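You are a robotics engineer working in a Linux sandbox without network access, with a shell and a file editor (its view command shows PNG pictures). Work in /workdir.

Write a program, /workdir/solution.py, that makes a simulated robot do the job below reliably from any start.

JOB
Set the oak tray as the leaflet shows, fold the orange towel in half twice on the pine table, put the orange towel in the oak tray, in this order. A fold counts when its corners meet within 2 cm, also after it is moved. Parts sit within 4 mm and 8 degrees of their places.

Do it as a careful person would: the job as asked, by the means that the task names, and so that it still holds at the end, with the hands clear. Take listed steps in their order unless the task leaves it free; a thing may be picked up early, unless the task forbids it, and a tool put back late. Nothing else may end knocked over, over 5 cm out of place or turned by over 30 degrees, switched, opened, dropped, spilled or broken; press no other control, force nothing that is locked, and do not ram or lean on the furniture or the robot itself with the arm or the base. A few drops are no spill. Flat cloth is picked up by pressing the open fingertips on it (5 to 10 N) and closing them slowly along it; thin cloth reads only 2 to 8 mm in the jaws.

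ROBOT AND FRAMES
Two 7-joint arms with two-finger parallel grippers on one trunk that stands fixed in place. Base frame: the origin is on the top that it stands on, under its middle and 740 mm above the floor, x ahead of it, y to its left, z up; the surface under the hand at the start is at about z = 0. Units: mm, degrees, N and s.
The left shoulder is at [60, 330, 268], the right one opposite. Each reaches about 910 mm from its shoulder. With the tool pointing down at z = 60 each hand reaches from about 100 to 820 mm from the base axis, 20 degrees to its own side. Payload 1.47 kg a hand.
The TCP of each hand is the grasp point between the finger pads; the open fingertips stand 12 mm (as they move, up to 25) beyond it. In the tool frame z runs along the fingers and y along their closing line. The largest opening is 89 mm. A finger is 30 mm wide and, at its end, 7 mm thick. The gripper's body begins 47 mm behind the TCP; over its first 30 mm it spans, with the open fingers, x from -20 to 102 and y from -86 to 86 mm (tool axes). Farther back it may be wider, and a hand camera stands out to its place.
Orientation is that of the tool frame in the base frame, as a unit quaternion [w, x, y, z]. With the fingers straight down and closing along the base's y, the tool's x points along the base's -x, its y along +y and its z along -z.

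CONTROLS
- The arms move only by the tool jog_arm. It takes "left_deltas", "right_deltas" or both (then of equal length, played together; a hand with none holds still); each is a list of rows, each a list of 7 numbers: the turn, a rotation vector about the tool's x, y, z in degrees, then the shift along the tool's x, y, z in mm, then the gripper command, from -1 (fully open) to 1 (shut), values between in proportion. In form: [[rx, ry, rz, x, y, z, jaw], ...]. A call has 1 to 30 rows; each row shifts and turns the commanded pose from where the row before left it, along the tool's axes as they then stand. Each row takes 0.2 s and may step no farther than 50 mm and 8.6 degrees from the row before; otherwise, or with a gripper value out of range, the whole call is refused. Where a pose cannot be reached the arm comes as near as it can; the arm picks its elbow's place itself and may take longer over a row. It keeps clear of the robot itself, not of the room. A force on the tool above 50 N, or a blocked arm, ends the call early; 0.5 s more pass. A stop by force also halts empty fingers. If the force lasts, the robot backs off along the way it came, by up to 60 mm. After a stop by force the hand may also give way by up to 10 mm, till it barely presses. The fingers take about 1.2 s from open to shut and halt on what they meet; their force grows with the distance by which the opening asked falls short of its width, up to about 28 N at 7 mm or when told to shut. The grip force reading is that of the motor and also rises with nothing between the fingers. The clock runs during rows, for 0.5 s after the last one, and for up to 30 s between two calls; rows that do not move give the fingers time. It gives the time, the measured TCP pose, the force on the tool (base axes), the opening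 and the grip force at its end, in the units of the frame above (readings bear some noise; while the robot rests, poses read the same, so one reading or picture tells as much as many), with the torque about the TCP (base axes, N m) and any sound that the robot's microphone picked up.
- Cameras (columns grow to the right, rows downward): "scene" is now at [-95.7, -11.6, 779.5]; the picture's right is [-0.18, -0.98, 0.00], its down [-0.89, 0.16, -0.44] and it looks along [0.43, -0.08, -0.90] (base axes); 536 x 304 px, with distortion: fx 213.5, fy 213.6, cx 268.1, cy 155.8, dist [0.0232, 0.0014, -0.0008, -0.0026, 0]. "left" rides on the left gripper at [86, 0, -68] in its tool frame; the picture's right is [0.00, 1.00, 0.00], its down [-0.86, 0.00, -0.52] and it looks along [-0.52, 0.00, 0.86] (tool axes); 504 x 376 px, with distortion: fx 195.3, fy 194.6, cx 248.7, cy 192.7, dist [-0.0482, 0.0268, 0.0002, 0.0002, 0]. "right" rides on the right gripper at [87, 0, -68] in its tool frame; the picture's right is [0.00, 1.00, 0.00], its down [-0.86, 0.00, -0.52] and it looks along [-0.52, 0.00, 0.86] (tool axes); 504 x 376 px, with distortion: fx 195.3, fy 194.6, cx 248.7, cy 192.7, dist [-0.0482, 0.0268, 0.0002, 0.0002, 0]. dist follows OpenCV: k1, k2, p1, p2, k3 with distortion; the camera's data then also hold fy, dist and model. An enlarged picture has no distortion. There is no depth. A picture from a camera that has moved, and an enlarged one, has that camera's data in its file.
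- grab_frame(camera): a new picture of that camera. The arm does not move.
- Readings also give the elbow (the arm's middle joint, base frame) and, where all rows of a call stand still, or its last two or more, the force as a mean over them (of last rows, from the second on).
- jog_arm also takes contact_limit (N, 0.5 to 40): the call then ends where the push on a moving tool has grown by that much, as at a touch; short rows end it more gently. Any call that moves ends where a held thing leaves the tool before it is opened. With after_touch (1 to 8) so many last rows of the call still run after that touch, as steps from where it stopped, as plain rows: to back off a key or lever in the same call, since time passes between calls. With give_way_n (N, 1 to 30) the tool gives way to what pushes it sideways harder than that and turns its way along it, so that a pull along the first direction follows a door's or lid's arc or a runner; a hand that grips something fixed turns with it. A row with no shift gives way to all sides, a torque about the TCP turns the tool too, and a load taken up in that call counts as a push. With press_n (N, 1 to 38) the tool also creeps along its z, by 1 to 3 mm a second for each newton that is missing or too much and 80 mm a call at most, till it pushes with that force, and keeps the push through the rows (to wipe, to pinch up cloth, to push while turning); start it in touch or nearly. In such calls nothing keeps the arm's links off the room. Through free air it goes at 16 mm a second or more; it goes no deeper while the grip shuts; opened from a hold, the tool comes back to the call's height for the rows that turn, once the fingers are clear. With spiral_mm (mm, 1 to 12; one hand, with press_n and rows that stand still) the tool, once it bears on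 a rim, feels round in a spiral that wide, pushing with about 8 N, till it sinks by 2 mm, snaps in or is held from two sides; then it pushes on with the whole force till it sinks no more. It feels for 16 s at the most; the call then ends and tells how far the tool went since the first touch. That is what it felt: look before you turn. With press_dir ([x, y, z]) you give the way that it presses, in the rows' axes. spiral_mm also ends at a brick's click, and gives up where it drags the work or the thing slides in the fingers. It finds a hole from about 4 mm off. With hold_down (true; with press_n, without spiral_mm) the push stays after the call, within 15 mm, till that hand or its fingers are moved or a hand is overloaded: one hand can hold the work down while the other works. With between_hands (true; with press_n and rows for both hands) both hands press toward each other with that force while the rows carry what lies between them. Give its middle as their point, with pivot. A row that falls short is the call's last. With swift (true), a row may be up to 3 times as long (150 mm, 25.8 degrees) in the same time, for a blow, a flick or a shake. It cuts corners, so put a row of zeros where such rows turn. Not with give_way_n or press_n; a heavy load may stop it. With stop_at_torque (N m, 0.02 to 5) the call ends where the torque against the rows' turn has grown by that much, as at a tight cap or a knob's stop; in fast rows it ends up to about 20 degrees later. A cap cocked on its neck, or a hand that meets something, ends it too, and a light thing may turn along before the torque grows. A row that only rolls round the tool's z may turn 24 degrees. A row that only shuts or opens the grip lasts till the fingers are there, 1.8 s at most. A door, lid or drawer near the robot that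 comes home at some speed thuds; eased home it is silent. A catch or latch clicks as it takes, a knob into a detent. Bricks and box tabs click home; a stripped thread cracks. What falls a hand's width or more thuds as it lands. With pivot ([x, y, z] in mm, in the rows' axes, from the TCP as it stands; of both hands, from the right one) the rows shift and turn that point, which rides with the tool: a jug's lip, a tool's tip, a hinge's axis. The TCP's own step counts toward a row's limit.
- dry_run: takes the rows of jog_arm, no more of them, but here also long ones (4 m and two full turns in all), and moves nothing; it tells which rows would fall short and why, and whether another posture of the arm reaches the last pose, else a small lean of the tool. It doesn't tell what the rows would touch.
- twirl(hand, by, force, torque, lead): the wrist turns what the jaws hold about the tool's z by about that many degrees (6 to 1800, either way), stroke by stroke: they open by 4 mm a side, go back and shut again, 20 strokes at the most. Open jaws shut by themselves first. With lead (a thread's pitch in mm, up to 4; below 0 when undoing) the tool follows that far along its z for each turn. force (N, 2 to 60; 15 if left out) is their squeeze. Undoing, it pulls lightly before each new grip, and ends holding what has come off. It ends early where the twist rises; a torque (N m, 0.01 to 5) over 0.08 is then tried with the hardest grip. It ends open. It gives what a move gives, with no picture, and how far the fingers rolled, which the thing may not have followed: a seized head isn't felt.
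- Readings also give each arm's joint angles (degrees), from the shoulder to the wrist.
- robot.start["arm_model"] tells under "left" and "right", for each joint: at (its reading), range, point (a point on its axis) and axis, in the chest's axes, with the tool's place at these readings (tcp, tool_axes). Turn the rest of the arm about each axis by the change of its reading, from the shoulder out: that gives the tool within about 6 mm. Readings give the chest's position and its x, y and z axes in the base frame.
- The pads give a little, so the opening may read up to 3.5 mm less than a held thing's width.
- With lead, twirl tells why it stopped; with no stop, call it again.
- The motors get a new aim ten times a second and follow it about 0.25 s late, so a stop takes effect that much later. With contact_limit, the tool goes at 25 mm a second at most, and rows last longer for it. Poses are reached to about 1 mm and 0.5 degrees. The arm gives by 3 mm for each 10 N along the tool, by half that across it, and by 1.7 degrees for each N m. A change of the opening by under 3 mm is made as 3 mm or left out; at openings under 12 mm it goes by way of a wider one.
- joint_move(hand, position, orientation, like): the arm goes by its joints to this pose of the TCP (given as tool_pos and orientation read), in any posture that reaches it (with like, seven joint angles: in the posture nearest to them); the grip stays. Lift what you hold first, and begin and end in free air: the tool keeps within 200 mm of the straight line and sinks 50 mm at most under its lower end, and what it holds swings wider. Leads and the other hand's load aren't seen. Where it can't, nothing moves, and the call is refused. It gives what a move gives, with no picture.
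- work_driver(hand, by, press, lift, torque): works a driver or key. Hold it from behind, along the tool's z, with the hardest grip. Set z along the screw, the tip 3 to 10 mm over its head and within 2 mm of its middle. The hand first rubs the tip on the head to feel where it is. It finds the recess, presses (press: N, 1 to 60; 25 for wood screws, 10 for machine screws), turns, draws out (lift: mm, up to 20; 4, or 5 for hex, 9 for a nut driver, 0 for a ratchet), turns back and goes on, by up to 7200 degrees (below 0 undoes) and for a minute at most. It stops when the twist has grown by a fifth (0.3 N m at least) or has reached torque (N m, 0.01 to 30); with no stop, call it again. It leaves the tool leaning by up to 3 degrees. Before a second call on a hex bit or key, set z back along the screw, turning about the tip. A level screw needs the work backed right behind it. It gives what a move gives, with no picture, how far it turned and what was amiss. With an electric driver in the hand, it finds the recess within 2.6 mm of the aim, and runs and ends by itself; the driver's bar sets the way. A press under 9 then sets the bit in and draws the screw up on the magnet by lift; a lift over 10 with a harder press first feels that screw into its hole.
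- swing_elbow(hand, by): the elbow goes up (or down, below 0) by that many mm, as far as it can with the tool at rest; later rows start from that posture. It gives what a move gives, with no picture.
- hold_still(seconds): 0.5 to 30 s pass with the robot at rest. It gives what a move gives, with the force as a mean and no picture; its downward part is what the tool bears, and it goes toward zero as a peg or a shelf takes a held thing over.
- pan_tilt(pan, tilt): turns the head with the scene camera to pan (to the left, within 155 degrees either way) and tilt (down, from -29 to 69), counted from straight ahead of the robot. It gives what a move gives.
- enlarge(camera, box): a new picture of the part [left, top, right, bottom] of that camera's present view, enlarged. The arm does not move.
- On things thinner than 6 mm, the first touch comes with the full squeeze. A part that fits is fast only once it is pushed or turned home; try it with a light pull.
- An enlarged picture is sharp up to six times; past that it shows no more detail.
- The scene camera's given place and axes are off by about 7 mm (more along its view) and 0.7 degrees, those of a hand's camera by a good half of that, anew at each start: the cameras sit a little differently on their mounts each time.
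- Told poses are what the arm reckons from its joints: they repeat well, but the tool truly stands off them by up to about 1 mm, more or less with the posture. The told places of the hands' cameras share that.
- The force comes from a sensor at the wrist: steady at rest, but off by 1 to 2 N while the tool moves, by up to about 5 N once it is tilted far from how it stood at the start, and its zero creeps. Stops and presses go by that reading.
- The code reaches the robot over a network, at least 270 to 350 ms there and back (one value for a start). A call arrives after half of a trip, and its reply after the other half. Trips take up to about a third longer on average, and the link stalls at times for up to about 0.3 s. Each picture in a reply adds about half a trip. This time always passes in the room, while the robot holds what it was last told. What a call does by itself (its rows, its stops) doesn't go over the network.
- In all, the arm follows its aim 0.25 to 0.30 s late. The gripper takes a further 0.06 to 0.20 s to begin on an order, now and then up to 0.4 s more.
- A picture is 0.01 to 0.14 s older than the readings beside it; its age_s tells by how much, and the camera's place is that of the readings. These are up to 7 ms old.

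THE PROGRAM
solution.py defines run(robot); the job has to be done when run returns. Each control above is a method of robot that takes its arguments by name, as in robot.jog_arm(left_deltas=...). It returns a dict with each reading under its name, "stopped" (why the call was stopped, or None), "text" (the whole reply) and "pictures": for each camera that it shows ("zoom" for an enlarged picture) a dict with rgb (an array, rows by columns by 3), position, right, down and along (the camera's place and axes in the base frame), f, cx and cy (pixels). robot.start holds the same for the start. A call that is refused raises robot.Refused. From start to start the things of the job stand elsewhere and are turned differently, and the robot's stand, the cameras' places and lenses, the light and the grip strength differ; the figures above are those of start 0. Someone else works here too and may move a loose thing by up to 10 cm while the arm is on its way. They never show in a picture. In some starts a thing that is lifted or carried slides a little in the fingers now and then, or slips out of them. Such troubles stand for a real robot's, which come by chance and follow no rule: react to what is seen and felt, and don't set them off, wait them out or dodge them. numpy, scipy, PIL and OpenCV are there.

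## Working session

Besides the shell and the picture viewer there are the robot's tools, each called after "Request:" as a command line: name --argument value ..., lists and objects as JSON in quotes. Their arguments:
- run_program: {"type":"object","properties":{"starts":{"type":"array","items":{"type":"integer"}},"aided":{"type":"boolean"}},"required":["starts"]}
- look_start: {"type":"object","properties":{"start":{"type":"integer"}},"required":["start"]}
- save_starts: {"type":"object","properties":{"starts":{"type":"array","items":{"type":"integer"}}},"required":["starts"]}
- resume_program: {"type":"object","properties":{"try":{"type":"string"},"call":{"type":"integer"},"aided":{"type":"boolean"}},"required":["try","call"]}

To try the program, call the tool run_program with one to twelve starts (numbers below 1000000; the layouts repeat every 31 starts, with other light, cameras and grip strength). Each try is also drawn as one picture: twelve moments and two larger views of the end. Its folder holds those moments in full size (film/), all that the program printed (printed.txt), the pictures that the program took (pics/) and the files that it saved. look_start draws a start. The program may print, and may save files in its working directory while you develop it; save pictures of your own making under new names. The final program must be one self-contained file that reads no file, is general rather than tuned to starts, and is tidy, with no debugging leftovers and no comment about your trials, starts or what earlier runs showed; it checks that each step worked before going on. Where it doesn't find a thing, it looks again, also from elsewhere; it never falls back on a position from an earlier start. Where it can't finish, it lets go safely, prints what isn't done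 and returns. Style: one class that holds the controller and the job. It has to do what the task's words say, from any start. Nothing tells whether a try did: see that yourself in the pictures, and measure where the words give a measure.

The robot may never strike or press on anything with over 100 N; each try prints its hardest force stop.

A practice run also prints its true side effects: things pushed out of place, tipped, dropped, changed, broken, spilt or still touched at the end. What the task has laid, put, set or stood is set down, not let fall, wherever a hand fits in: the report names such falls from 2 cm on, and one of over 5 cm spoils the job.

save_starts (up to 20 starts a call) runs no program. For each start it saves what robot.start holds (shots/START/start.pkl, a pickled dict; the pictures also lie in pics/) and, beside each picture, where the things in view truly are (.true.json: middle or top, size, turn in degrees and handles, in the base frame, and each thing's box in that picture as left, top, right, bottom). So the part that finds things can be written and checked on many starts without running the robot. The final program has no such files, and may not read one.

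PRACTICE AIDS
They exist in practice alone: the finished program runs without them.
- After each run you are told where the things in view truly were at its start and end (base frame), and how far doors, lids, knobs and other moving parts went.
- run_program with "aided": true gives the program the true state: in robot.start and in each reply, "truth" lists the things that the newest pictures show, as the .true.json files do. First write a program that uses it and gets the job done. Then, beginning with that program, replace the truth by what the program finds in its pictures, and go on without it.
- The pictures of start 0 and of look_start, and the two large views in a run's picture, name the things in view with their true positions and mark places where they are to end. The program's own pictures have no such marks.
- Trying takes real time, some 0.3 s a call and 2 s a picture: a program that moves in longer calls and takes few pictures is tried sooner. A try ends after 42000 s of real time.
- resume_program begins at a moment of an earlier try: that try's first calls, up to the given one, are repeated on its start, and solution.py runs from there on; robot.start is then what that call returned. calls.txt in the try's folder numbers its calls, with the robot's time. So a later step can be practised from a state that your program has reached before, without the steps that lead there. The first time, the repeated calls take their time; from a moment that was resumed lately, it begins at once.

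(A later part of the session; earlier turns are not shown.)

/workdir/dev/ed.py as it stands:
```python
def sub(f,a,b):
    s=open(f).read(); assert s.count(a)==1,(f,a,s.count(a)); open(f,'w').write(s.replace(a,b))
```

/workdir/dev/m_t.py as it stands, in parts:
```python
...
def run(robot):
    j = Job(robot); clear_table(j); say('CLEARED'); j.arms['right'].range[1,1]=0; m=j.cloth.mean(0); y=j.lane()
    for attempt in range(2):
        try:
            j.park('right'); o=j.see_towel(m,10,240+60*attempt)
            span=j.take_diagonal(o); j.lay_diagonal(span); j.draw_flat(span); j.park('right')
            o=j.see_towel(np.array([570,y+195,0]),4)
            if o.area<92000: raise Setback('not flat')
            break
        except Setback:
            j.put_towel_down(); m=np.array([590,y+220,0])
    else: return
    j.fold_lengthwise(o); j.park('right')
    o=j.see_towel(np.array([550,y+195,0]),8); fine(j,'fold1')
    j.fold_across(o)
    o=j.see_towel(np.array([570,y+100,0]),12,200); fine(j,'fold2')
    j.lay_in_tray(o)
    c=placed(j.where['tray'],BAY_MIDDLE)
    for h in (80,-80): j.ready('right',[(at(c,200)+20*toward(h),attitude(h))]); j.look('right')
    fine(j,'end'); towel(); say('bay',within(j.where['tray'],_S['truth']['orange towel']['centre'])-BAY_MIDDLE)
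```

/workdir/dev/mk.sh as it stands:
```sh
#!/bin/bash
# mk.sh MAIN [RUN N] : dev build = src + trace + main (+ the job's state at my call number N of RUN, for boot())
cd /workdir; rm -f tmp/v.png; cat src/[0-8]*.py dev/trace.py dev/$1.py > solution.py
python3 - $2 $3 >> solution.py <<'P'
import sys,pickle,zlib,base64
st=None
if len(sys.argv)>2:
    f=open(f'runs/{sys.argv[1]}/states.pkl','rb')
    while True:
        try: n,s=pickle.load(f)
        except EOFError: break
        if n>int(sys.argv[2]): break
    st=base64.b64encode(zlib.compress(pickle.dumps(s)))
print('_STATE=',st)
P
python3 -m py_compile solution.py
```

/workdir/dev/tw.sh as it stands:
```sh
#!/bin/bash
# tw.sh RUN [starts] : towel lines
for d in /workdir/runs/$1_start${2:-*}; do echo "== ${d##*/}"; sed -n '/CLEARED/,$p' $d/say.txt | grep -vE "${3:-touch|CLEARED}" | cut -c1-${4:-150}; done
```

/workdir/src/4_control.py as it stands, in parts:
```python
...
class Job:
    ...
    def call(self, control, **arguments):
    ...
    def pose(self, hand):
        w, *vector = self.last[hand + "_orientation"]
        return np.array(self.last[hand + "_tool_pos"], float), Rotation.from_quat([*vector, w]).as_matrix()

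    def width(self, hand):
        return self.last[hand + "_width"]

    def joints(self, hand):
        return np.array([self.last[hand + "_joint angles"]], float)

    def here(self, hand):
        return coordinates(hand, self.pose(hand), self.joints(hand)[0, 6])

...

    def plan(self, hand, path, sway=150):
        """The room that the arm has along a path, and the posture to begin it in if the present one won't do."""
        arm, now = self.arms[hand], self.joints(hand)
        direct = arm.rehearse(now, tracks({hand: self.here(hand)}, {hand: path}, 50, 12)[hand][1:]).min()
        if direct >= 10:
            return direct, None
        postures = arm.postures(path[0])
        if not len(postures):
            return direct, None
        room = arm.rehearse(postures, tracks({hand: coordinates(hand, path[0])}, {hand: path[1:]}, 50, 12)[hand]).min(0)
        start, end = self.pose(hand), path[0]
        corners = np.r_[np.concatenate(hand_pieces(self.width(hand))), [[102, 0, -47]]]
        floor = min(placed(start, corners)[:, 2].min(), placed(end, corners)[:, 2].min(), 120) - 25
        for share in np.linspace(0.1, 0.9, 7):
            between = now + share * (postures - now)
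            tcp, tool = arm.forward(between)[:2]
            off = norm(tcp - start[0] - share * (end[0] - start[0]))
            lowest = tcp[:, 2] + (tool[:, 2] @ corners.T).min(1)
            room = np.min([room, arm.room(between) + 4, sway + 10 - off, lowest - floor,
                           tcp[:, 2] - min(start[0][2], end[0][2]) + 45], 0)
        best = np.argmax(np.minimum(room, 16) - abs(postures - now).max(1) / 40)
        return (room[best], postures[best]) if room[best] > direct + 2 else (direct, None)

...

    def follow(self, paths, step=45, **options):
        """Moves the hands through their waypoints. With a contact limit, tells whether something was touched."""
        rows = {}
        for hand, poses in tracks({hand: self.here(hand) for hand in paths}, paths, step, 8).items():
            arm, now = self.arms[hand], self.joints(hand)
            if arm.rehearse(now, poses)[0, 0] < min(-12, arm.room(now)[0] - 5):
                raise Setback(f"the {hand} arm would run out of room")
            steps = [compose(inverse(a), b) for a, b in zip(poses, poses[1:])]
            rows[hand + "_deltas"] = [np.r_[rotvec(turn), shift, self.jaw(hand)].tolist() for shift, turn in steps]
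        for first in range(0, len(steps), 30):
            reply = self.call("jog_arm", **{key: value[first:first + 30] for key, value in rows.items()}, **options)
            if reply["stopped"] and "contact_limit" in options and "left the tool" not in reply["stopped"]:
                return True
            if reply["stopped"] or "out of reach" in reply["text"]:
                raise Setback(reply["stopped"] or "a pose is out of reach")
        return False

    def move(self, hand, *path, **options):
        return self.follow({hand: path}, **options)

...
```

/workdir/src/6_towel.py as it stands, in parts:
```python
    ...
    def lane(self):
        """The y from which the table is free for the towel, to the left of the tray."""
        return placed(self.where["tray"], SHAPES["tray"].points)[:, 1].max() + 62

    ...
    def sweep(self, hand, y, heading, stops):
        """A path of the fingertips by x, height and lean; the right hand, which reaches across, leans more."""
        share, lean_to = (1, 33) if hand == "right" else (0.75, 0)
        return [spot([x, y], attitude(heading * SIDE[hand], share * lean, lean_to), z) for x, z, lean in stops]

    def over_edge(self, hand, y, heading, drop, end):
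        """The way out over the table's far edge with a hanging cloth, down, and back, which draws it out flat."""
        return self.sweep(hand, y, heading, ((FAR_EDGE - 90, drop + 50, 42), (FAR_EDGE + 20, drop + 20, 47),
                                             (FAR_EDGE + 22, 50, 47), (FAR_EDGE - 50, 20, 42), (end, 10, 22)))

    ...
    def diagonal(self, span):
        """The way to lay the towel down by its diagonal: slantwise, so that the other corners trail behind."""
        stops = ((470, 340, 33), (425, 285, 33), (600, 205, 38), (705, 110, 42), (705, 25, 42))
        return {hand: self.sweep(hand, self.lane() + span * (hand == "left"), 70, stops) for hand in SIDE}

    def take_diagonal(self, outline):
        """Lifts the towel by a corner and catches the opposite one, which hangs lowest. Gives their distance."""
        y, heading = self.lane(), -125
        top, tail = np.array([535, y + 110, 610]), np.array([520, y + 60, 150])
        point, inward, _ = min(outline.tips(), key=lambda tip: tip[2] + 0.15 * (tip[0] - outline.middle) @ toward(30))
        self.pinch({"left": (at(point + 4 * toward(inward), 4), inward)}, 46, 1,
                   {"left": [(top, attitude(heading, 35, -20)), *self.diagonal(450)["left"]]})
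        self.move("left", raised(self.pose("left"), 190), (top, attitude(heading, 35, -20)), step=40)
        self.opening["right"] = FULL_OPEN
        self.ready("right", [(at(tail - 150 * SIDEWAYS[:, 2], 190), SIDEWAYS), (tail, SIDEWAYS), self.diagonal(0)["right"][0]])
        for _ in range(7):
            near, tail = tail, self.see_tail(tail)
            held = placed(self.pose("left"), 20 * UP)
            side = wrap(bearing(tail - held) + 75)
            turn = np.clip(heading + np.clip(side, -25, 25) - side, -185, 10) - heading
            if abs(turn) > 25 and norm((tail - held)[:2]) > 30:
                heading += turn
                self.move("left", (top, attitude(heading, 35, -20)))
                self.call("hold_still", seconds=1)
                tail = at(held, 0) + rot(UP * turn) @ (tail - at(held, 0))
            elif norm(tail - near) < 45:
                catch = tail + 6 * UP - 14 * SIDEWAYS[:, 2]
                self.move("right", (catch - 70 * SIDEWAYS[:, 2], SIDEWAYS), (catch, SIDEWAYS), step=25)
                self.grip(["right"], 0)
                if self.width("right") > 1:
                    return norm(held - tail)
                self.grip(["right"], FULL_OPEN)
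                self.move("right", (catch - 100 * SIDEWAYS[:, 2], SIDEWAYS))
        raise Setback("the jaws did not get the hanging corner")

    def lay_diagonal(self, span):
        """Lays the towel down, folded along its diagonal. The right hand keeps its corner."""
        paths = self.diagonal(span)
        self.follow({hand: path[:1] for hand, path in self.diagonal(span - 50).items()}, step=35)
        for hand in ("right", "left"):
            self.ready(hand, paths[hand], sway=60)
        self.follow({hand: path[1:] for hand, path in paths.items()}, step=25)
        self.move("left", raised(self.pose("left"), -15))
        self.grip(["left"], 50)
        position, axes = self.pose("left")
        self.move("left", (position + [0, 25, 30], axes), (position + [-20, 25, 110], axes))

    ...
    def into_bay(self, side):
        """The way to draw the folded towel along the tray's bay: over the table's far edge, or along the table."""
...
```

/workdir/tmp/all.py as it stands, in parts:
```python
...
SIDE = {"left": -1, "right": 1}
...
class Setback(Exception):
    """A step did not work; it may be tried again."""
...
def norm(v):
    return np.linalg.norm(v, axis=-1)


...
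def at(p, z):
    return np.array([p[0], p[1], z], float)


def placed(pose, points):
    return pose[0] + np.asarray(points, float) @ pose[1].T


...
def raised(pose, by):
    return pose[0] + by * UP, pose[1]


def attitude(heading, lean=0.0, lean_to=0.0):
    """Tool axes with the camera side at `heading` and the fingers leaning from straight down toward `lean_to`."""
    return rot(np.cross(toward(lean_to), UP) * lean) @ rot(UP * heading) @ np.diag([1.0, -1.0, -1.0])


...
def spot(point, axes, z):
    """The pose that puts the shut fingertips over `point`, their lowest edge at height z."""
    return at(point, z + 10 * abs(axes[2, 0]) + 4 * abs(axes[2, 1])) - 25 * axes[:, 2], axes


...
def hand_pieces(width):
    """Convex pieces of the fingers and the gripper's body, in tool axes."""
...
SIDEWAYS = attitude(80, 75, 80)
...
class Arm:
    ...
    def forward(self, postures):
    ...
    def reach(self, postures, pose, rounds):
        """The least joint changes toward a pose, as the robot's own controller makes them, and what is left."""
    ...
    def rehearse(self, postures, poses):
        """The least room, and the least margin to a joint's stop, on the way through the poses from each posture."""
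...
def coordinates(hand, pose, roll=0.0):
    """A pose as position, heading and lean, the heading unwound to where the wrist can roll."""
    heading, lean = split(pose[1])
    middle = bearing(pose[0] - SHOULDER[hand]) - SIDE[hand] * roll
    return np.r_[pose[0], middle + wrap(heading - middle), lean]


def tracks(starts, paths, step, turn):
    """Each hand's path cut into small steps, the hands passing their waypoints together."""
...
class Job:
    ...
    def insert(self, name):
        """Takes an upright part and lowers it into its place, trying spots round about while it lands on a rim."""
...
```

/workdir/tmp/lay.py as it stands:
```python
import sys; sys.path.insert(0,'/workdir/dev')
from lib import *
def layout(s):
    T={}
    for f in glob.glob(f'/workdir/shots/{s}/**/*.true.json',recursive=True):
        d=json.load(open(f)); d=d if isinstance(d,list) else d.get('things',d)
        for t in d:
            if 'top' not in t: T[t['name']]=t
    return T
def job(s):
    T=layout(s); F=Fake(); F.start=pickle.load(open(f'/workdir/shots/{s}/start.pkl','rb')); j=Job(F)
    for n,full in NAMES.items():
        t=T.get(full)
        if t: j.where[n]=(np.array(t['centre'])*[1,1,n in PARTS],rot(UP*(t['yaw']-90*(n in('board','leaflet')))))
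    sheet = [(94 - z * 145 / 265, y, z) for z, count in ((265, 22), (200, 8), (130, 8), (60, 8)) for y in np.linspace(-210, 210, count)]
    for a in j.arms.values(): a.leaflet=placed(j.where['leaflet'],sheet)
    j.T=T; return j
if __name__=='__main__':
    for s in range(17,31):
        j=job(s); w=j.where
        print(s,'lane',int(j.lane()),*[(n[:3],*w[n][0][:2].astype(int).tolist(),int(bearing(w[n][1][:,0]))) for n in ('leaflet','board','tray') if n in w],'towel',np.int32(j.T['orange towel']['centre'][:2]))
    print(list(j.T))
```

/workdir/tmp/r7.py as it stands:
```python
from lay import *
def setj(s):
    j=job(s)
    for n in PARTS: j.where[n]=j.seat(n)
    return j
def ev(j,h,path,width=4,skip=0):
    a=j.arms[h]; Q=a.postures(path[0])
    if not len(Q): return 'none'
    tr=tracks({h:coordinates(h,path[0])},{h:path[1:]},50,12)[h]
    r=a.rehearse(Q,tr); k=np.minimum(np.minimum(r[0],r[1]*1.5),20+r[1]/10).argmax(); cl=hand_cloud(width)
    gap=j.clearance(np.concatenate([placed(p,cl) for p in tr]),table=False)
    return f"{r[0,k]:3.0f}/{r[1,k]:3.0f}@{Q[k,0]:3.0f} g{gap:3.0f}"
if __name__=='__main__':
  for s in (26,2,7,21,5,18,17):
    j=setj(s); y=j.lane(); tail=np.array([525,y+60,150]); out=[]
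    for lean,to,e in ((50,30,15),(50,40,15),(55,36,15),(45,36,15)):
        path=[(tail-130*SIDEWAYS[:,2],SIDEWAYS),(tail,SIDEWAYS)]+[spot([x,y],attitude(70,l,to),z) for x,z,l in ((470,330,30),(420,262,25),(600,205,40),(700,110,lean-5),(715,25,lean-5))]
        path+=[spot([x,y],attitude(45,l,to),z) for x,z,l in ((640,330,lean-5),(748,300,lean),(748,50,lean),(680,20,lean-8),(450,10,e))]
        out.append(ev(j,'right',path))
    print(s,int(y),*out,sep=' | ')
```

```bash
cd /workdir; python3 - <<'P'
import sys; sys.path.insert(0,'dev')
from ed import sub
f='src/4_control.py'; s=open(f).read()
a=s.index('    def plan(self'); b=s.index('    def follow(self')
s=s[:a]+'''    def transit(self, hand, legs, end, sway):
        """The room of the arm and the hand while the joints turn from posture to posture, for many such ways."""
        arm, start = self.arms[hand], self.pose(hand)
        corners = np.r_[np.concatenate(hand_pieces(self.width(hand))), [[102, 0, -47]]]
        floor = min(placed(start, corners)[:, 2].min(), placed(end, corners)[:, 2].min(), 120) - 25
        margins = []
        for i in range(1, 2 * len(legs) - 2):
            between = (legs[i // 2] + legs[(i + 1) // 2]) / 2
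            tcp, tool = arm.forward(between)[:2]
            margins += [arm.room(between) + 4, tcp[:, 2] + (tool[:, 2] @ corners.T).min(1) - floor,
                        sway + 10 - norm(tcp - start[0] - i / (2 * len(legs) - 2) * (end[0] - start[0])),
                        tcp[:, 2] - min(start[0][2], end[0][2]) + 45]
        return np.min(margins, 0)

    def plan(self, hand, path, sway=150):
        """The room that the arm has along a path, and the postures to go through first if the present one won't do.

        The posture may change on the way to the path's start, or beforehand with the tool at rest.
        """
        arm, now, start = self.arms[hand], self.joints(hand), self.pose(hand)
        best = arm.rehearse(now, tracks({hand: self.here(hand)}, {hand: path}, 50, 12)[hand][1:]).min(), []
        for end, *rest in (path, [start, *path]):
            postures = arm.postures(end) if best[0] < 10 else []
            if len(postures):
                legs, change = np.linspace(now, postures, 5), abs(postures - now).max(1)
                if end is start:
                    legs = np.array([arm.reach(leg, start, 6)[0] for leg in legs])
                room = arm.rehearse(postures, tracks({hand: coordinates(hand, end)}, {hand: rest}, 50, 12)[hand]).min(0)
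                room = np.minimum(room, self.transit(hand, legs, end, sway))
                i = np.argmax(np.minimum(room, 16) - change / 40)
                size = change[i] / 40 if end is start else abs(postures[i, 0] - now[0, 0]) / 80
                if room[i] > best[0] + 2:
                    best = room[i], legs[[4] if size < 1 else [2, 4] if size < 2 else [1, 2, 3, 4], i]
        return best

    def ready(self, hand, path, sway=150, least=-6):
        """Goes to the start of a path, in a posture from which the arm can follow all of it."""
        room, legs = self.plan(hand, path, sway)
        if room < least:
            raise Setback(f"the {hand} arm has no room for that")
        with contextlib.suppress(self.robot.Refused):
            for leg in legs:
                (tcp,), (tool,) = self.arms[hand].forward(leg[None])[:2]
                *vector, w = Rotation.from_matrix(tool).as_quat().tolist()
                self.call("joint_move", hand=hand, position=tcp.tolist(), orientation=[w, *vector], like=leg.tolist())
        self.move(hand, path[0])

'''+s[b:]
open(f,'w').write(s)
f='src/6_towel.py'
sub(f,'((470, 340, 33), (425, 285, 33), (600, 205, 38), (705, 110, 42), (705, 25, 42))','((460, 310, 33), (420, 228, 33), (450, 188, 33), (620, 112, 38), (700, 25, 42))')
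sub(f,'''        top, tail = np.array([535, y + 110, 610]), np.array([520, y + 60, 150])
''','''        top = np.array([535, max(y + 60, 40), 610])
        tail = at(top - [15, 50, 0], 150)
''')
sub(f,'''        for hand in ("right", "left"):
            self.ready(hand, paths[hand], sway=60)
''','''        self.ready("right", paths["right"] + self.over_edge("right", self.lane(), 45, 280, 450), sway=50)
        self.ready("left", paths["left"], sway=50)
''')
sub(f,'heading = self.lane(), -125','heading = self.lane(), -105')
P
cat > tmp/sim.py <<'P'
from r7 import *
def setq(j,h,q):
    tcp,tool=j.arms[h].forward(q)[:2]; x,y,z,w=Rotation.from_matrix(tool[0]).as_quat()
    j.last=dict(j.last,**{h+'_joint angles':q[0].tolist(),h+'_tool_pos':tcp[0].tolist(),h+'_orientation':[w,x,y,z]})
def go(j,h,path,n=None,sway=150):
    r,legs=j.plan(h,path,sway)
    if len(legs): setq(j,h,legs[-1:])
    q=j.joints(h); q0=q[0].copy()
    for p in tracks({h:j.here(h)},{h:path[:n]},40,8)[h]: q,_=j.arms[h].reach(q,p,3)
    setq(j,h,q); return f"{r:3.0f} L{len(legs)} {q0[0]:3.0f},{q0[1]:3.0f}"
def pin(j,h,pt,hd,then):
    P=[[raised(p,90),p,raised(p,90),*then] for p in [spot(pt,attitude(hd,l,hd),0) for l in (0,12,-12,24,-24)]]
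    return go(j,h,max(P,key=lambda p:min(j.plan(h,p)[0],6)))
def park(j,h):
    go(j,h,[(at(j.pose(h)[0],170),j.pose(h)[1])]); return go(j,h,[(np.array([440.,-470*SIDE[h],290]),attitude(70*SIDE[h]))])
if __name__=='__main__':
  for s in (26,2,3,15,7,29,27,5,18,17):
    j=setj(s); y=j.lane(); h='right'; setq(j,h,np.array([[16,-16,-31,121,-9,73,-82.]])); tail=np.array([520,max(y+60,40)-50,150])
    o=[go(j,h,[(at(tail-150*SIDEWAYS[:,2],190),SIDEWAYS),(tail,SIDEWAYS),j.diagonal(0)[h][0]])]
    D=j.over_edge(h,y,45,280,450)
    o+=[go(j,h,j.diagonal(0)[h]+D,5,50)]; go(j,h,D[:1]); o+=[go(j,h,D,None,60),park(j,h)]
    o+=[pin(j,h,[575,y+15],90,j.over_edge(h,y+15,90,140,480))]; park(j,h)
    side = 1 if abs(j.where["tray"][1][0, 1]) > 0.7 else -1; pt=np.array([495,y+80,0])
    o+=[pin(j,h,pt,90*side,[spot(pt + sh, attitude(90*side, 28, 50), sh[2]) for sh in ([55, 0, 130], [70, -50, 280])]+j.into_bay(side))]
    print(s,int(y),*o,sep=' | ')
P
time python3 tmp/sim.py
```

```text
26 | -73 |  21 L1  16,  9 |  22 L4 109,-57 |  22 L0 125,-54 |  39 L0 115,-50 |  20 L0  80,-67 |  14 L0  79,-66
2 | -16 |  16 L1  16,  9 |  18 L4 118,-49 |  18 L0 134,-47 |  27 L0 128,-41 |  11 L2 164,-73 |  16 L0  85,-74
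3 | -43 |  17 L1  25, 10 |  20 L4 114,-53 |  21 L0 130,-50 |  27 L0 122,-45 |  14 L0  80,-67 |   6 L1 158,-46
15 | 0 |  16 L1   3,  8 |  18 L4 124,-52 |  19 L0 139,-52 |  43 L0 134,-49 |   7 L0  82,-70 |  12 L0  81,-69
7 | 12 |  16 L1   8,  8 |  16 L4 127,-50 |  16 L0 141,-51 |  37 L0 137,-48 |  15 L0  82,-70 |   9 L0  82,-70
29 | 40 |  18 L2 129,-15 |   7 L1 145, 39 |  12 L1  97, 35 |  17 L0 126, 26 |  11 L2  94, 27 |  15 L0 121, 17
27 | 47 |  16 L2 129,-16 |   8 L1 144, 39 |  13 L1  97, 36 |  17 L0 125, 27 |  12 L1  94, 27 |  11 L1  92, 29
5 | 55 |  28 L1  77, 28 |   4 L1 146, 35 |   3 L0  92, 27 |  11 L0 121, 22 |   9 L1 166,-78 |  12 L0  86,-76
18 | 70 |  23 L1  77, 25 |   1 L1 145, 32 |   1 L1  87, 25 |  52 L1  56,-35 |   6 L2 160,-77 |   8 L0  81,-70
17 | 79 |  24 L1  78, 25 |   8 L0 139, 40 |   8 L0  94, 37 |  18 L0 120, 31 |   7 L1 100, 24 |   8 L1  89, 31
real	0m27.419s
user	0m27.340s
sys	0m0.110s
```

```bash
cd /workdir; python3 - <<'P'
import sys; sys.path.insert(0,'dev')
from ed import sub
f='src/6_towel.py'
sub(f,'''        stops = ((460, 310, 33), (420, 228, 33), (450, 188, 33), (620, 112, 38), (700, 25, 42))
        return {hand: self.sweep(hand, self.lane() + span * (hand == "left"), 70, stops) for hand in SIDE}''','''        stops = ((420, 228, 33), (450, 188, 33), (620, 112, 38), (700, 25, 42))
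        return {hand: self.sweep(hand, -30 + 0.9 * apart, 70, [(430, 320, 33)]) + self.sweep(hand, self.lane() + apart, 70, stops)
                for hand, apart in (("left", span), ("right", 0))}''')
sub(f,'self.diagonal(span - 50).items()','paths.items()')
P
sed -i 's/(26,2,3,15,7,29,27,5,18,17)/(26,7,29,5,18,17)/' tmp/sim.py; python3 tmp/sim.py; sed -i "s/ j.arms\['right'\].range\[1,1\]=0;//" dev/m_t.py
```

```text
26 | -73 |  18 L1  16,  9 |  17 L4 111,-50 |  18 L0 124,-49 |  39 L0 113,-42 |  19 L0  78,-64 |  12 L0  77,-62
7 | 12 |  18 L1  15,  8 |  17 L4 119,-57 |  17 L0 142,-53 |  37 L0 138,-52 |  16 L0  83,-72 |  10 L0  83,-72
29 | 40 |  20 L1   1,  8 |  15 L4 124,-63 |  15 L0 148,-59 |  38 L0 145,-61 |  11 L0  87,-77 |  22 L1  73,-57
5 | 55 |  16 L1  19,  9 |  12 L4 124,-63 |  12 L0 151,-58 |  36 L0 149,-60 |   9 L0  87,-77 |  12 L0  87,-77
18 | 70 |  16 L1  19,  9 |   9 L4 124,-63 |   9 L0 154,-57 |  33 L0 152,-59 |   8 L0  87,-77 |   9 L0  88,-78
17 | 79 |  19 L1   1,  9 |   7 L4 124,-63 |   8 L0 156,-56 |  31 L0 154,-58 |   7 L0  87,-77 |   7 L0  88,-78
```

```bash
cd /workdir; dev/mk.sh m_t
```

```text
(no output)
```

Request:
run_program --starts '[15,2,4,16,18,27,3,17]' --aided true

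```text
start 15: the program ran to its end; ended at 346 s after 142 calls; force stops 0; side effects: none; picture: runs/042_start15/film.png
truly, at the start (base frame, mm): oak tray middle [569.0, -211.0, 12.0], turned 84.0 degrees; teal miniature middle [346.0, 27.0, 44.0], turned -23.0 degrees; pink miniature middle [364.0, 90.0, 44.0], turned -94.0 degrees; yellow miniature middle [321.0, -155.0, 44.0], turned 111.0 degrees; stoneware crock middle [345.0, -80.0, 31.0], turned 90.0 degrees; wide cork middle [379.0, -143.0, 19.0], turned 9.0 degrees; china dish middle [345.0, -287.0, 20.0], turned 90.0 degrees; olive soap tablet middle [345.0, -214.0, 19.0], turned 90.0 degrees; orange towel middle [506.0, 173.0, 26.0], its own corners [[510.0, 250.0, 4.0], [406.0, 155.0, 15.0], [593.0, 123.0, 3.0], [499.0, 231.0, 84.0]], 23% lying open; pine table top [340.0, -60.0, 0.0], turned -90.0 degrees; oak tray top [565.0, -249.0, 6.0], turned 84.0 degrees; yellow t-shirt middle [606.0, -491.0, 31.0], its own corners (two of the hem, then the upper outer ends) [[574.0, -503.0, 9.0], [600.0, -510.0, 1.0], [664.0, -578.0, 1.0], [579.0, -392.0, 2.0]], the middle of its top edge [650.0, -475.0, 2.0], 22% lying open; oak tray leaflet middle [166.0, 16.0, 133.0], turned 90.0 degrees; toiletries board middle [345.0, -100.0, 4.0], turned 90.0 degrees
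truly, at the end (base frame, mm): oak tray middle [569.0, -211.0, 12.0], turned 84.0 degrees; teal miniature middle [346.0, 27.0, 44.0], turned -23.0 degrees; pink miniature middle [364.0, 90.0, 44.0], turned -94.0 degrees; yellow miniature middle [321.0, -155.0, 44.0], turned 111.0 degrees; stoneware crock middle [345.0, -80.0, 31.0], turned 90.0 degrees; wide cork middle [379.0, -143.0, 19.0], turned 9.0 degrees; china dish middle [345.0, -287.0, 20.0], turned 90.0 degrees; olive soap tablet middle [345.0, -214.0, 19.0], turned 90.0 degrees; orange towel middle [611.0, 160.0, 11.0], its own corners [[583.0, 336.0, 12.0], [577.0, 5.0, 3.0], [621.0, -34.0, 3.0], [644.0, 343.0, 8.0]], 50% lying open; pine table top [340.0, -60.0, 0.0], turned -90.0 degrees; oak tray top [565.0, -249.0, 6.0], turned 84.0 degrees; toiletries board middle [345.0, -100.0, 4.0], turned 90.0 degrees; oak tray leaflet middle [166.0, 16.0, 133.0], turned 90.0 degrees

start 2: the program ran to its end; ended at 248 s after 117 calls; force stops 0; side effects: none; picture: runs/042_start2/film.png
truly, at the start (base frame, mm): oak tray middle [577.0, -214.0, 12.0], turned 90.0 degrees; teal miniature middle [405.0, -7.0, 36.0], turned -28.0 degrees; pink miniature middle [334.0, 48.0, 44.0], turned -136.0 degrees; yellow miniature middle [345.0, -65.0, 44.0], turned 90.0 degrees; stoneware crock middle [345.0, -130.0, 31.0], turned 90.0 degrees; wide cork middle [345.0, -200.0, 19.0], turned 90.0 degrees; china dish middle [312.0, -352.0, 20.0], turned -139.0 degrees; olive soap tablet middle [329.0, -261.0, 19.0], turned 117.0 degrees; orange towel middle [642.0, 143.0, 20.0], its own corners [[635.0, 215.0, 3.0], [526.0, 124.0, 15.0], [714.0, 82.0, 3.0], [720.0, 192.0, 3.0]], 31%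 lying open; pine table top [340.0, -110.0, 0.0], turned -90.0 degrees; oak tray top [577.0, -252.0, 6.0], turned 90.0 degrees; oak tray leaflet middle [172.0, -58.0, 133.0], turned 91.0 degrees; toiletries board middle [345.0, -150.0, 4.0], turned 90.0 degrees
truly, at the end (base frame, mm): oak tray middle [577.0, -214.0, 12.0], turned 90.0 degrees; teal miniature middle [548.0, -124.0, 42.0], turned -28.0 degrees; pink miniature middle [334.0, 48.0, 44.0], turned -136.0 degrees; yellow miniature middle [345.0, -65.0, 44.0], turned 90.0 degrees; stoneware crock middle [345.0, -130.0, 31.0], turned 90.0 degrees; wide cork middle [345.0, -200.0, 19.0], turned 90.0 degrees; china dish middle [312.0, -352.0, 20.0], turned -139.0 degrees; olive soap tablet middle [329.0, -261.0, 19.0], turned 117.0 degrees; orange towel middle [546.0, 129.0, 12.0], its own corners [[674.0, 323.0, 4.0], [489.0, 39.0, 3.0], [609.0, 72.0, 31.0], [429.0, 219.0, 3.0]], 41% lying open; pine table top [340.0, -110.0, 0.0], turned -90.0 degrees; oak tray top [577.0, -252.0, 6.0], turned 90.0 degrees; toiletries board middle [345.0, -150.0, 4.0], turned 90.0 degrees; oak tray leaflet middle [172.0, -58.0, 133.0], turned 91.0 degrees

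start 4: the program ran to its end; ended at 354 s after 167 calls; force stops 0; side effects: none; picture: runs/042_start4/film.png
truly, at the start (base frame, mm): oak tray middle [577.0, -181.0, 12.0], turned 89.0 degrees; teal miniature middle [387.0, 99.0, 44.0], turned -121.0 degrees; pink miniature middle [345.0, 147.0, 44.0], turned 90.0 degrees; yellow miniature middle [329.0, 65.0, 44.0], turned 85.0 degrees; stoneware crock middle [371.0, -28.0, 31.0], turned -157.0 degrees; wide cork middle [353.0, -102.0, 19.0], turned 3.0 degrees; china dish middle [324.0, -261.0, 20.0], turned 79.0 degrees; olive soap tablet middle [345.0, -164.0, 19.0], turned 90.0 degrees; orange towel middle [598.0, 281.0, 20.0], its own corners [[573.0, 349.0, 3.0], [493.0, 234.0, 15.0], [687.0, 241.0, 3.0], [671.0, 328.0, 9.0]], 30% lying open; pine table top [340.0, -10.0, 0.0], turned -90.0 degrees; oak tray top [576.0, -219.0, 6.0], turned 89.0 degrees; yellow t-shirt middle [606.0, -441.0, 31.0], its own corners (two of the hem, then the upper outer ends) [[574.0, -453.0, 9.0], [600.0, -460.0, 1.0], [664.0, -528.0, 1.0], [579.0, -342.0, 2.0]], the middle of its top edge [650.0, -425.0, 2.0], 22% lying open; oak tray leaflet middle [165.0, 21.0, 133.0], turned 91.0 degrees; toiletries board middle [345.0, -50.0, 4.0], turned 90.0 degrees
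truly, at the end (base frame, mm): oak tray middle [577.0, -181.0, 12.0], turned 89.0 degrees; teal miniature middle [551.0, -91.0, 42.0], turned -122.0 degrees; pink miniature middle [345.0, 147.0, 44.0], turned 90.0 degrees; yellow miniature middle [329.0, 65.0, 44.0], turned 85.0 degrees; stoneware crock middle [371.0, -28.0, 31.0], turned -157.0 degrees; wide cork middle [353.0, -102.0, 19.0], turned 3.0 degrees; china dish middle [324.0, -261.0, 20.0], turned 79.0 degrees; olive soap tablet middle [345.0, -164.0, 19.0], turned 90.0 degrees; orange towel middle [605.0, 102.0, 20.0], its own corners [[580.0, 54.0, 31.0], [609.0, -4.0, 16.0], [629.0, 124.0, 3.0], [613.0, 17.0, 33.0]], 27% lying open; pine table top [340.0, -10.0, 0.0], turned -90.0 degrees; oak tray top [576.0, -219.0, 6.0], turned 89.0 degrees; toiletries board middle [345.0, -50.0, 4.0], turned 90.0 degrees; oak tray leaflet middle [165.0, 21.0, 133.0], turned 91.0 degrees

start 16: the program ran to its end; ended at 362 s after 163 calls; force stops 0; side effects: none; picture: runs/042_start16/film.png
truly, at the start (base frame, mm): oak tray middle [582.0, -255.0, 12.0], turned 91.0 degrees; teal miniature middle [423.0, 7.0, 36.0], turned -96.0 degrees; pink miniature middle [333.0, 54.0, 44.0], turned -152.0 degrees; yellow miniature middle [345.0, -65.0, 44.0], turned 90.0 degrees; stoneware crock middle [345.0, -130.0, 31.0], turned 90.0 degrees; wide cork middle [320.0, -196.0, 19.0], turned 46.0 degrees; china dish middle [345.0, -337.0, 20.0], turned 90.0 degrees; olive soap tablet middle [329.0, -265.0, 19.0], turned 177.0 degrees; orange towel middle [552.0, 164.0, 21.0], its own corners [[523.0, 225.0, 3.0], [465.0, 90.0, 15.0], [652.0, 141.0, 3.0], [525.0, 237.0, 65.0]], 30%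 lying open; pine table top [340.0, -110.0, 0.0], turned -90.0 degrees; oak tray top [583.0, -293.0, 6.0], turned 91.0 degrees; toiletries board middle [345.0, -150.0, 4.0], turned 90.0 degrees; oak tray leaflet middle [165.0, -34.0, 133.0], turned 89.0 degrees
truly, at the end (base frame, mm): oak tray middle [582.0, -255.0, 12.0], turned 91.0 degrees; teal miniature middle [551.0, -166.0, 42.0], turned -94.0 degrees; pink miniature middle [333.0, 54.0, 44.0], turned -152.0 degrees; yellow miniature middle [345.0, -65.0, 44.0], turned 90.0 degrees; stoneware crock middle [345.0, -130.0, 31.0], turned 90.0 degrees; wide cork middle [320.0, -196.0, 19.0], turned 46.0 degrees; china dish middle [345.0, -337.0, 20.0], turned 90.0 degrees; olive soap tablet middle [329.0, -265.0, 19.0], turned 177.0 degrees; orange towel middle [519.0, 145.0, 10.0], its own corners [[430.0, -69.0, 5.0], [437.0, 310.0, 3.0], [688.0, 315.0, 28.0], [530.0, 119.0, 3.0]], 50% lying open; pine table top [340.0, -110.0, 0.0], turned -90.0 degrees; oak tray top [583.0, -293.0, 6.0], turned 91.0 degrees; yellow t-shirt middle [606.0, -542.0, 31.0], its own corners (two of the hem, then the upper outer ends) [[574.0, -553.0, 9.0], [600.0, -560.0, 1.0], [664.0, -628.0, 1.0], [579.0, -442.0, 2.0]], the middle of its top edge [649.0, -525.0, 2.0], 22% lying open; toiletries board middle [345.0, -150.0, 4.0], turned 90.0 degrees

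start 18: the program ran to its end; ended at 362 s after 165 calls; force stops 0; side effects: none; picture: runs/042_start18/film.png
truly, at the start (base frame, mm): oak tray middle [556.0, -136.0, 12.0], turned 94.0 degrees; teal miniature middle [422.0, 43.0, 36.0], turned -6.0 degrees; pink miniature middle [347.0, 153.0, 44.0], turned -83.0 degrees; yellow miniature middle [348.0, 73.0, 44.0], turned -26.0 degrees; stoneware crock middle [339.0, -27.0, 31.0], turned 92.0 degrees; wide cork middle [342.0, -97.0, 19.0], turned 92.0 degrees; china dish middle [329.0, -250.0, 20.0], turned -177.0 degrees; olive soap tablet middle [344.0, -161.0, 19.0], turned 92.0 degrees; orange towel middle [623.0, 314.0, 18.0], its own corners [[589.0, 371.0, 3.0], [532.0, 237.0, 15.0], [717.0, 290.0, 3.0], [672.0, 392.0, 4.0]], 32% lying open; pine table top [340.0, -10.0, 0.0], turned -90.0 degrees; oak tray top [558.0, -174.0, 6.0], turned 94.0 degrees; toiletries board middle [340.0, -47.0, 4.0], turned 92.0 degrees; oak tray leaflet middle [166.0, -14.0, 133.0], turned 89.0 degrees; yellow t-shirt middle [606.0, -442.0, 31.0], its own corners (two of the hem, then the upper outer ends) [[574.0, -453.0, 9.0], [600.0, -460.0, 1.0], [664.0, -528.0, 1.0], [579.0, -342.0, 2.0]], the middle of its top edge [649.0, -425.0, 2.0], 22% lying open
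truly, at the end (base frame, mm): oak tray middle [556.0, -136.0, 12.0], turned 94.0 degrees; teal miniature middle [521.0, -48.0, 42.0], turned -2.0 degrees; pink miniature middle [347.0, 153.0, 44.0], turned -83.0 degrees; yellow miniature middle [348.0, 73.0, 44.0], turned -26.0 degrees; stoneware crock middle [339.0, -27.0, 31.0], turned 92.0 degrees; wide cork middle [342.0, -97.0, 19.0], turned 92.0 degrees; china dish middle [329.0, -250.0, 20.0], turned -177.0 degrees; olive soap tablet middle [344.0, -161.0, 19.0], turned 92.0 degrees; orange towel middle [618.0, 229.0, 14.0], its own corners [[576.0, 427.0, 25.0], [572.0, 92.0, 23.0], [557.0, 91.0, 3.0], [643.0, 410.0, 3.0]], 36% lying open; pine table top [340.0, -10.0, 0.0], turned -90.0 degrees; oak tray top [558.0, -174.0, 6.0], turned 94.0 degrees; toiletries board middle [340.0, -47.0, 4.0], turned 92.0 degrees; oak tray leaflet middle [166.0, -14.0, 133.0], turned 89.0 degrees

start 27: the program ran to its end; ended at 408 s after 173 calls; force stops 0; side effects: none; picture: runs/042_start27/film.png
truly, at the start (base frame, mm): oak tray middle [592.0, -159.0, 12.0], turned -94.0 degrees; teal miniature middle [422.0, 67.0, 36.0], turned 83.0 degrees; pink miniature middle [345.0, 147.0, 44.0], turned 90.0 degrees; yellow miniature middle [414.0, -60.0, 36.0], turned 91.0 degrees; stoneware crock middle [345.0, -30.0, 31.0], turned 90.0 degrees; wide cork middle [345.0, -100.0, 19.0], turned 90.0 degrees; china dish middle [345.0, -237.0, 20.0], turned 90.0 degrees; olive soap tablet middle [324.0, -153.0, 19.0], turned 91.0 degrees; orange towel middle [573.0, 268.0, 22.0], its own corners [[600.0, 342.0, 3.0], [466.0, 281.0, 12.0], [632.0, 194.0, 3.0], [581.0, 331.0, 55.0]], 27%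 lying open; pine table top [340.0, -10.0, 0.0], turned -90.0 degrees; oak tray top [594.0, -121.0, 6.0], turned -94.0 degrees; yellow t-shirt middle [606.0, -441.0, 31.0], its own corners (two of the hem, then the upper outer ends) [[574.0, -453.0, 9.0], [600.0, -460.0, 1.0], [664.0, -528.0, 1.0], [579.0, -342.0, 2.0]], the middle of its top edge [650.0, -425.0, 2.0], 22% lying open; oak tray leaflet middle [171.0, 21.0, 133.0], turned 93.0 degrees; toiletries board middle [345.0, -50.0, 4.0], turned 90.0 degrees
truly, at the end (base frame, mm): oak tray middle [592.0, -159.0, 12.0], turned -94.0 degrees; teal miniature middle [615.0, -251.0, 42.0], turned 80.0 degrees; pink miniature middle [345.0, 147.0, 44.0], turned 90.0 degrees; yellow miniature middle [414.0, -60.0, 36.0], turned 91.0 degrees; stoneware crock middle [345.0, -30.0, 31.0], turned 90.0 degrees; wide cork middle [345.0, -100.0, 19.0], turned 90.0 degrees; china dish middle [345.0, -237.0, 20.0], turned 90.0 degrees; olive soap tablet middle [324.0, -153.0, 19.0], turned 91.0 degrees; orange towel middle [519.0, 247.0, 9.0], its own corners [[471.0, 51.0, 3.0], [437.0, 434.0, 3.0], [707.0, 397.0, 3.0], [495.0, 213.0, 3.0]], 56% lying open; pine table top [340.0, -10.0, 0.0], turned -90.0 degrees; oak tray top [594.0, -121.0, 6.0], turned -94.0 degrees; yellow t-shirt middle [606.0, -441.0, 31.0], its own corners (two of the hem, then the upper outer ends) [[574.0, -453.0, 9.0], [600.0, -460.0, 1.0], [664.0, -528.0, 1.0], [579.0, -342.0, 2.0]], the middle of its top edge [650.0, -425.0, 2.0], 22% lying open

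start 3: the program ran to its end; ended at 395 s after 183 calls; force stops 0; side effects: none; picture: runs/042_start3/film.png
truly, at the start (base frame, mm): oak tray middle [600.0, -250.0, 12.0], turned 178.0 degrees; teal miniature middle [421.0, -13.0, 14.0], turned 93.0 degrees; pink miniature middle [358.0, 105.0, 14.0], turned 180.0 degrees; yellow miniature middle [406.0, -213.0, 36.0], turned -175.0 degrees; stoneware crock middle [409.0, -133.0, 23.0], turned -157.0 degrees; wide cork middle [332.0, -201.0, 19.0], turned 90.0 degrees; china dish middle [297.0, -367.0, 20.0], turned 155.0 degrees; olive soap tablet middle [314.0, -276.0, 19.0], turned 174.0 degrees; orange towel middle [543.0, 156.0, 21.0], its own corners [[518.0, 219.0, 3.0], [449.0, 92.0, 15.0], [634.0, 127.0, 3.0], [510.0, 214.0, 58.0]], 30% lying open; pine table top [340.0, -110.0, 0.0], turned -90.0 degrees; oak tray top [638.0, -251.0, 6.0], turned 178.0 degrees; toiletries board middle [332.0, -151.0, 4.0], turned 90.0 degrees; oak tray leaflet middle [172.0, -55.0, 133.0], turned 90.0 degrees; yellow t-shirt middle [606.0, -541.0, 31.0], its own corners (two of the hem, then the upper outer ends) [[574.0, -553.0, 9.0], [600.0, -560.0, 1.0], [664.0, -628.0, 1.0], [579.0, -442.0, 2.0]], the middle of its top edge [650.0, -525.0, 2.0], 22% lying open
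truly, at the end (base frame, mm): oak tray middle [600.0, -250.0, 12.0], turned 178.0 degrees; teal miniature middle [508.0, -276.0, 42.0], turned 121.0 degrees; pink miniature middle [358.0, 105.0, 14.0], turned 180.0 degrees; yellow miniature middle [406.0, -213.0, 36.0], turned -175.0 degrees; stoneware crock middle [409.0, -133.0, 23.0], turned -157.0 degrees; wide cork middle [332.0, -201.0, 19.0], turned 90.0 degrees; china dish middle [297.0, -367.0, 20.0], turned 155.0 degrees; olive soap tablet middle [314.0, -276.0, 19.0], turned 174.0 degrees; orange towel middle [637.0, 15.0, 19.0], its own corners [[571.0, -20.0, 26.0], [586.0, -81.0, 3.0], [628.0, -2.0, 6.0], [571.0, -32.0, 9.0]], 29% lying open; pine table top [340.0, -110.0, 0.0], turned -90.0 degrees; oak tray top [638.0, -251.0, 6.0], turned 178.0 degrees; toiletries board middle [332.0, -151.0, 4.0], turned 90.0 degrees; oak tray leaflet middle [172.0, -55.0, 133.0], turned 90.0 degrees

start 17: the program ran to its end; ended at 388 s after 153 calls; force stops 0; side effects: wt towel is still touched; picture: runs/042_start17/film.png
truly, at the start (base frame, mm): oak tray middle [571.0, -120.0, 12.0], turned 91.0 degrees; teal miniature middle [373.0, -89.0, 44.0], turned 93.0 degrees; pink miniature middle [332.0, 136.0, 44.0], turned -81.0 degrees; yellow miniature middle [345.0, 35.0, 44.0], turned 90.0 degrees; stoneware crock middle [423.0, 75.0, 23.0], turned 108.0 degrees; wide cork middle [376.0, -28.0, 19.0], turned 44.0 degrees; china dish middle [325.0, -254.0, 20.0], turned 151.0 degrees; olive soap tablet middle [306.0, -113.0, 19.0], turned 155.0 degrees; orange towel middle [521.0, 260.0, 22.0], its own corners [[507.0, 331.0, 3.0], [417.0, 223.0, 15.0], [610.0, 212.0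, 3.0], [504.0, 330.0, 74.0]], 30% lying open; pine table top [340.0, -10.0, 0.0], turned -90.0 degrees; oak tray top [571.0, -158.0, 6.0], turned 91.0 degrees; yellow t-shirt middle [606.0, -441.0, 31.0], its own corners (two of the hem, then the upper outer ends) [[574.0, -453.0, 9.0], [600.0, -460.0, 1.0], [664.0, -528.0, 1.0], [579.0, -342.0, 2.0]], the middle of its top edge [650.0, -425.0, 2.0], 22% lying open; oak tray leaflet middle [163.0, 31.0, 133.0], turned 89.0 degrees
truly, at the end (base frame, mm): oak tray middle [571.0, -120.0, 12.0], turned 91.0 degrees; teal miniature middle [373.0, -89.0, 44.0], turned 93.0 degrees; pink miniature middle [332.0, 136.0, 44.0], turned -81.0 degrees; yellow miniature middle [345.0, 35.0, 44.0], turned 90.0 degrees; stoneware crock middle [589.0, -29.0, 29.0], turned 109.0 degrees; wide cork middle [376.0, -28.0, 19.0], turned 44.0 degrees; china dish middle [325.0, -254.0, 20.0], turned 151.0 degrees; olive soap tablet middle [306.0, -113.0, 19.0], turned 155.0 degrees; orange towel middle [551.0, 183.0, 13.0], its own corners [[633.0, 133.0, 3.0], [630.0, 122.0, 23.0], [642.0, 97.0, 4.0], [640.0, 108.0, 3.0]], 27% lying open; pine table top [340.0, -10.0, 0.0], turned -90.0 degrees; oak tray top [571.0, -158.0, 6.0], turned 91.0 degrees; toiletries board middle [345.0, -50.0, 4.0], turned 90.0 degrees; oak tray leaflet middle [163.0, 31.0, 133.0], turned 89.0 degrees
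```

```bash
cd /workdir; dev/tw.sh 042 '*' 'touch|CLEARED|outline|grip|caught|hang|tail' 135
```

```text
== 042_start15
#38 TOWEL  [[510,250,4],[406,155,15],[593,123,3],[499,231,84]] .23 top 92 d [141,190,164,82,151,138]
#69 TOWEL  [[546,122,5],[735,443,12],[504,309,5],[696,2,41]] .56 top 75 d [372,267,363,195,191,443]
#79 SETBACK the hands do not hold the ends of a long edge
#87 TOWEL  [[543,23,3],[647,337,3],[572,353,25],[550,8,11]] .42 top 51 d [330,79,345,18,332,343]
#128 TOWEL  [[580,312,3],[693,-13,35],[519,100,10],[700,397,10]] .52 top 65 d [345,208,347,147,220,410]
#139 SETBACK the hands do not hold the ends of a long edge
== 042_start16
#66 TOWEL  [[523,225,3],[465,90,15],[652,141,3],[525,237,65]] .30 top 92 d [147,194,170,63,153,166]
#86 TIGHT right -.12 ([419,-37,347] y75 t147)
#99 TOWEL  [[489,82,5],[726,393,16],[514,240,4],[703,-62,25]] .57 top 59 d [391,261,356,258,159,455]
#107 REFUSED joint_move it found no way there; nothing moved
#109 SETBACK the hands do not hold the ends of a long edge
#117 TOWEL  [[598,-67,5],[666,298,3],[572,301,7],[588,-36,15]] .48 top 45 d [371,94,337,34,368,343]
#134 TIGHT right .70 ([419,-37,347] y75 t147)
#146 TOWEL  [[697,-67,22],[542,248,3],[734,380,17],[547,36,3]] .54 top 76 d [351,233,391,182,448,212]
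#153 REFUSED joint_move it found no way there; nothing moved
#163 TOWEL  [[430,-69,5],[437,310,3],[688,315,28],[530,119,3]] .50 top 33 d [379,252,252,212,463,212]
#163 SETBACK not flat
== 042_start17
#68 TOWEL  [[507,331,3],[417,223,15],[610,212,3],[504,330,74]] .30 top 95 d [141,193,173,71,157,149]
#99 TOWEL  [[587,183,5],[741,516,3],[501,386,4],[703,71,21]] .57 top 69 d [366,272,374,162,220,446]
#117 TOWEL  [[650,31,3],[710,424,5],[446,451,17],[462,65,3]] .89 top 21 d [397,265,386,191,467,436]
#132 TOWEL  [[577,84,7],[584,479,14],[614,483,3],[614,88,4]] .55 top 20 d [395,32,395,37,400,392]
#132 RESULT fold1 [-37,-4.0,3.0] [-30,-4.0,11.0]
#145 TOWEL  [[648,132,3],[650,120,23],[656,96,4],[654,107,3]] .29 top 33 d [23,31,11,25,36,24]
#145 RESULT fold2 37 [[-4,18,3],[-2,6,23],[4,-18,4],[2,-7,3]]
#153 SETBACK the jaws did not get the towel
== 042_start18
#67 TOWEL  [[589,371,3],[532,237,15],[717,290,3],[672,392,4]] .32 top 60 d [146,192,111,85,151,209]
#102 TOWEL  [[488,212,5],[727,521,17],[515,371,3],[698,62,25]] .57 top 56 d [390,260,359,258,161,459]
#110 SETBACK the hands do not hold the ends of a long edge
#118 TOWEL  [[560,38,3],[678,380,3],[581,414,5],[584,87,31]] .36 top 56 d [361,102,328,61,376,308]
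#126 TIGHT right 4.0 ([495,-64,190] y80 t105)
#154 TOWEL  [[458,312,3],[698,64,22],[563,265,3],[612,368,9]] .58 top 62 d [345,242,114,163,115,316]
#162 SETBACK the hands do not hold the ends of a long edge
== 042_start2
#66 TOWEL  [[635,215,3],[526,124,15],[714,82,3],[720,192,3]] .31 top 62 d [142,193,110,88,154,205]
#86 TIGHT right -8.6 ([419,-37,347] y75 t147)
#86 SETBACK the right arm has no room for that
#94 TOWEL  [[463,16,6],[569,356,3],[548,248,3],[594,-8,36]] .42 top 48 d [356,110,262,136,247,366]
#114 TIGHT right -10.0 ([419,-37,347] y75 t147)
#114 SETBACK the right arm has no room for that
== 042_start27
#68 TOWEL  [[600,342,3],[466,281,12],[632,194,3],[581,331,55]] .27 top 85 d [147,187,155,56,151,132]
#106 TOWEL  [[665,506,3],[496,159,3],[693,34,38],[574,357,4]] .59 top 67 d [385,235,345,174,474,212]
#114 SETBACK the hands do not hold the ends of a long edge
#122 TOWEL  [[606,368,3],[507,237,3],[542,55,3],[578,406,8]] .28 top 51 d [164,185,352,47,319,183]
#131 TIGHT right 5.7 ([495,-84,190] y80 t105)
#157 TOWEL  [[706,43,3],[488,341,5],[720,474,8],[558,125,3]] .57 top 80 d [369,267,384,169,431,227]
#173 TOWEL  [[471,51,3],[437,434,3],[707,397,3],[495,213,3]] .56 top 34 d [384,272,280,163,418,228]
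#173 SETBACK not flat
== 042_start3
#94 TOWEL  [[518,219,3],[449,92,15],[634,127,3],[510,214,58]] .30 top 92 d [145,188,161,55,148,143]
#114 TIGHT right -2.9 ([419,-37,347] y75 t147)
#127 TOWEL  [[493,91,5],[724,407,15],[514,256,4],[695,-50,28]] .55 top 58 d [391,258,356,247,166,458]
#134 REFUSED joint_move it found no way there; nothing moved
#136 SETBACK the hands do not hold the ends of a long edge
#144 TOWEL  [[590,-75,4],[625,303,3],[572,316,17],[564,-21,20]] .53 top 38 d [379,56,337,62,391,330]
#158 TIGHT right -2.9 ([419,-37,347] y75 t147)
#171 TOWEL  [[691,-54,42],[529,266,3],[702,410,15],[528,80,3]] .56 top 73 d [360,225,373,214,464,186]
#178 REFUSED joint_move it found no way there; nothing moved
#180 TEXT jog_arm [stopped in row 2 (left hand): the held thing left the tool; the commanded pose is now the measured one]
#180 SETBACK stopped in row 2 (left hand): the held thing left the tool; the commanded pose is now the measured one
== 042_start4
#66 TOWEL  [[573,349,3],[493,234,15],[687,241,3],[671,328,9]] .30 top 67 d [140,194,88,100,157,201]
#109 TOWEL  [[522,133,5],[720,464,16],[502,321,6],[685,8,57]] .56 top 77 d [385,260,366,211,189,459]
#118 SETBACK the hands do not hold the ends of a long edge
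#126 TOWEL  [[567,87,3],[618,347,3],[583,376,12],[570,18,3]] .46 top 47 d [264,46,358,69,289,332]
#154 TOWEL  [[699,11,27],[533,309,3],[718,466,21],[550,113,3]] .51 top 77 d [341,243,391,182,455,196]
#164 TEXT jog_arm [stopped in row 2 (left hand): the held thing left the tool; the commanded pose is now the measured one]
#164 SETBACK stopped in row 2 (left hand): the held thing left the tool; the commanded pose is now the measured one
```

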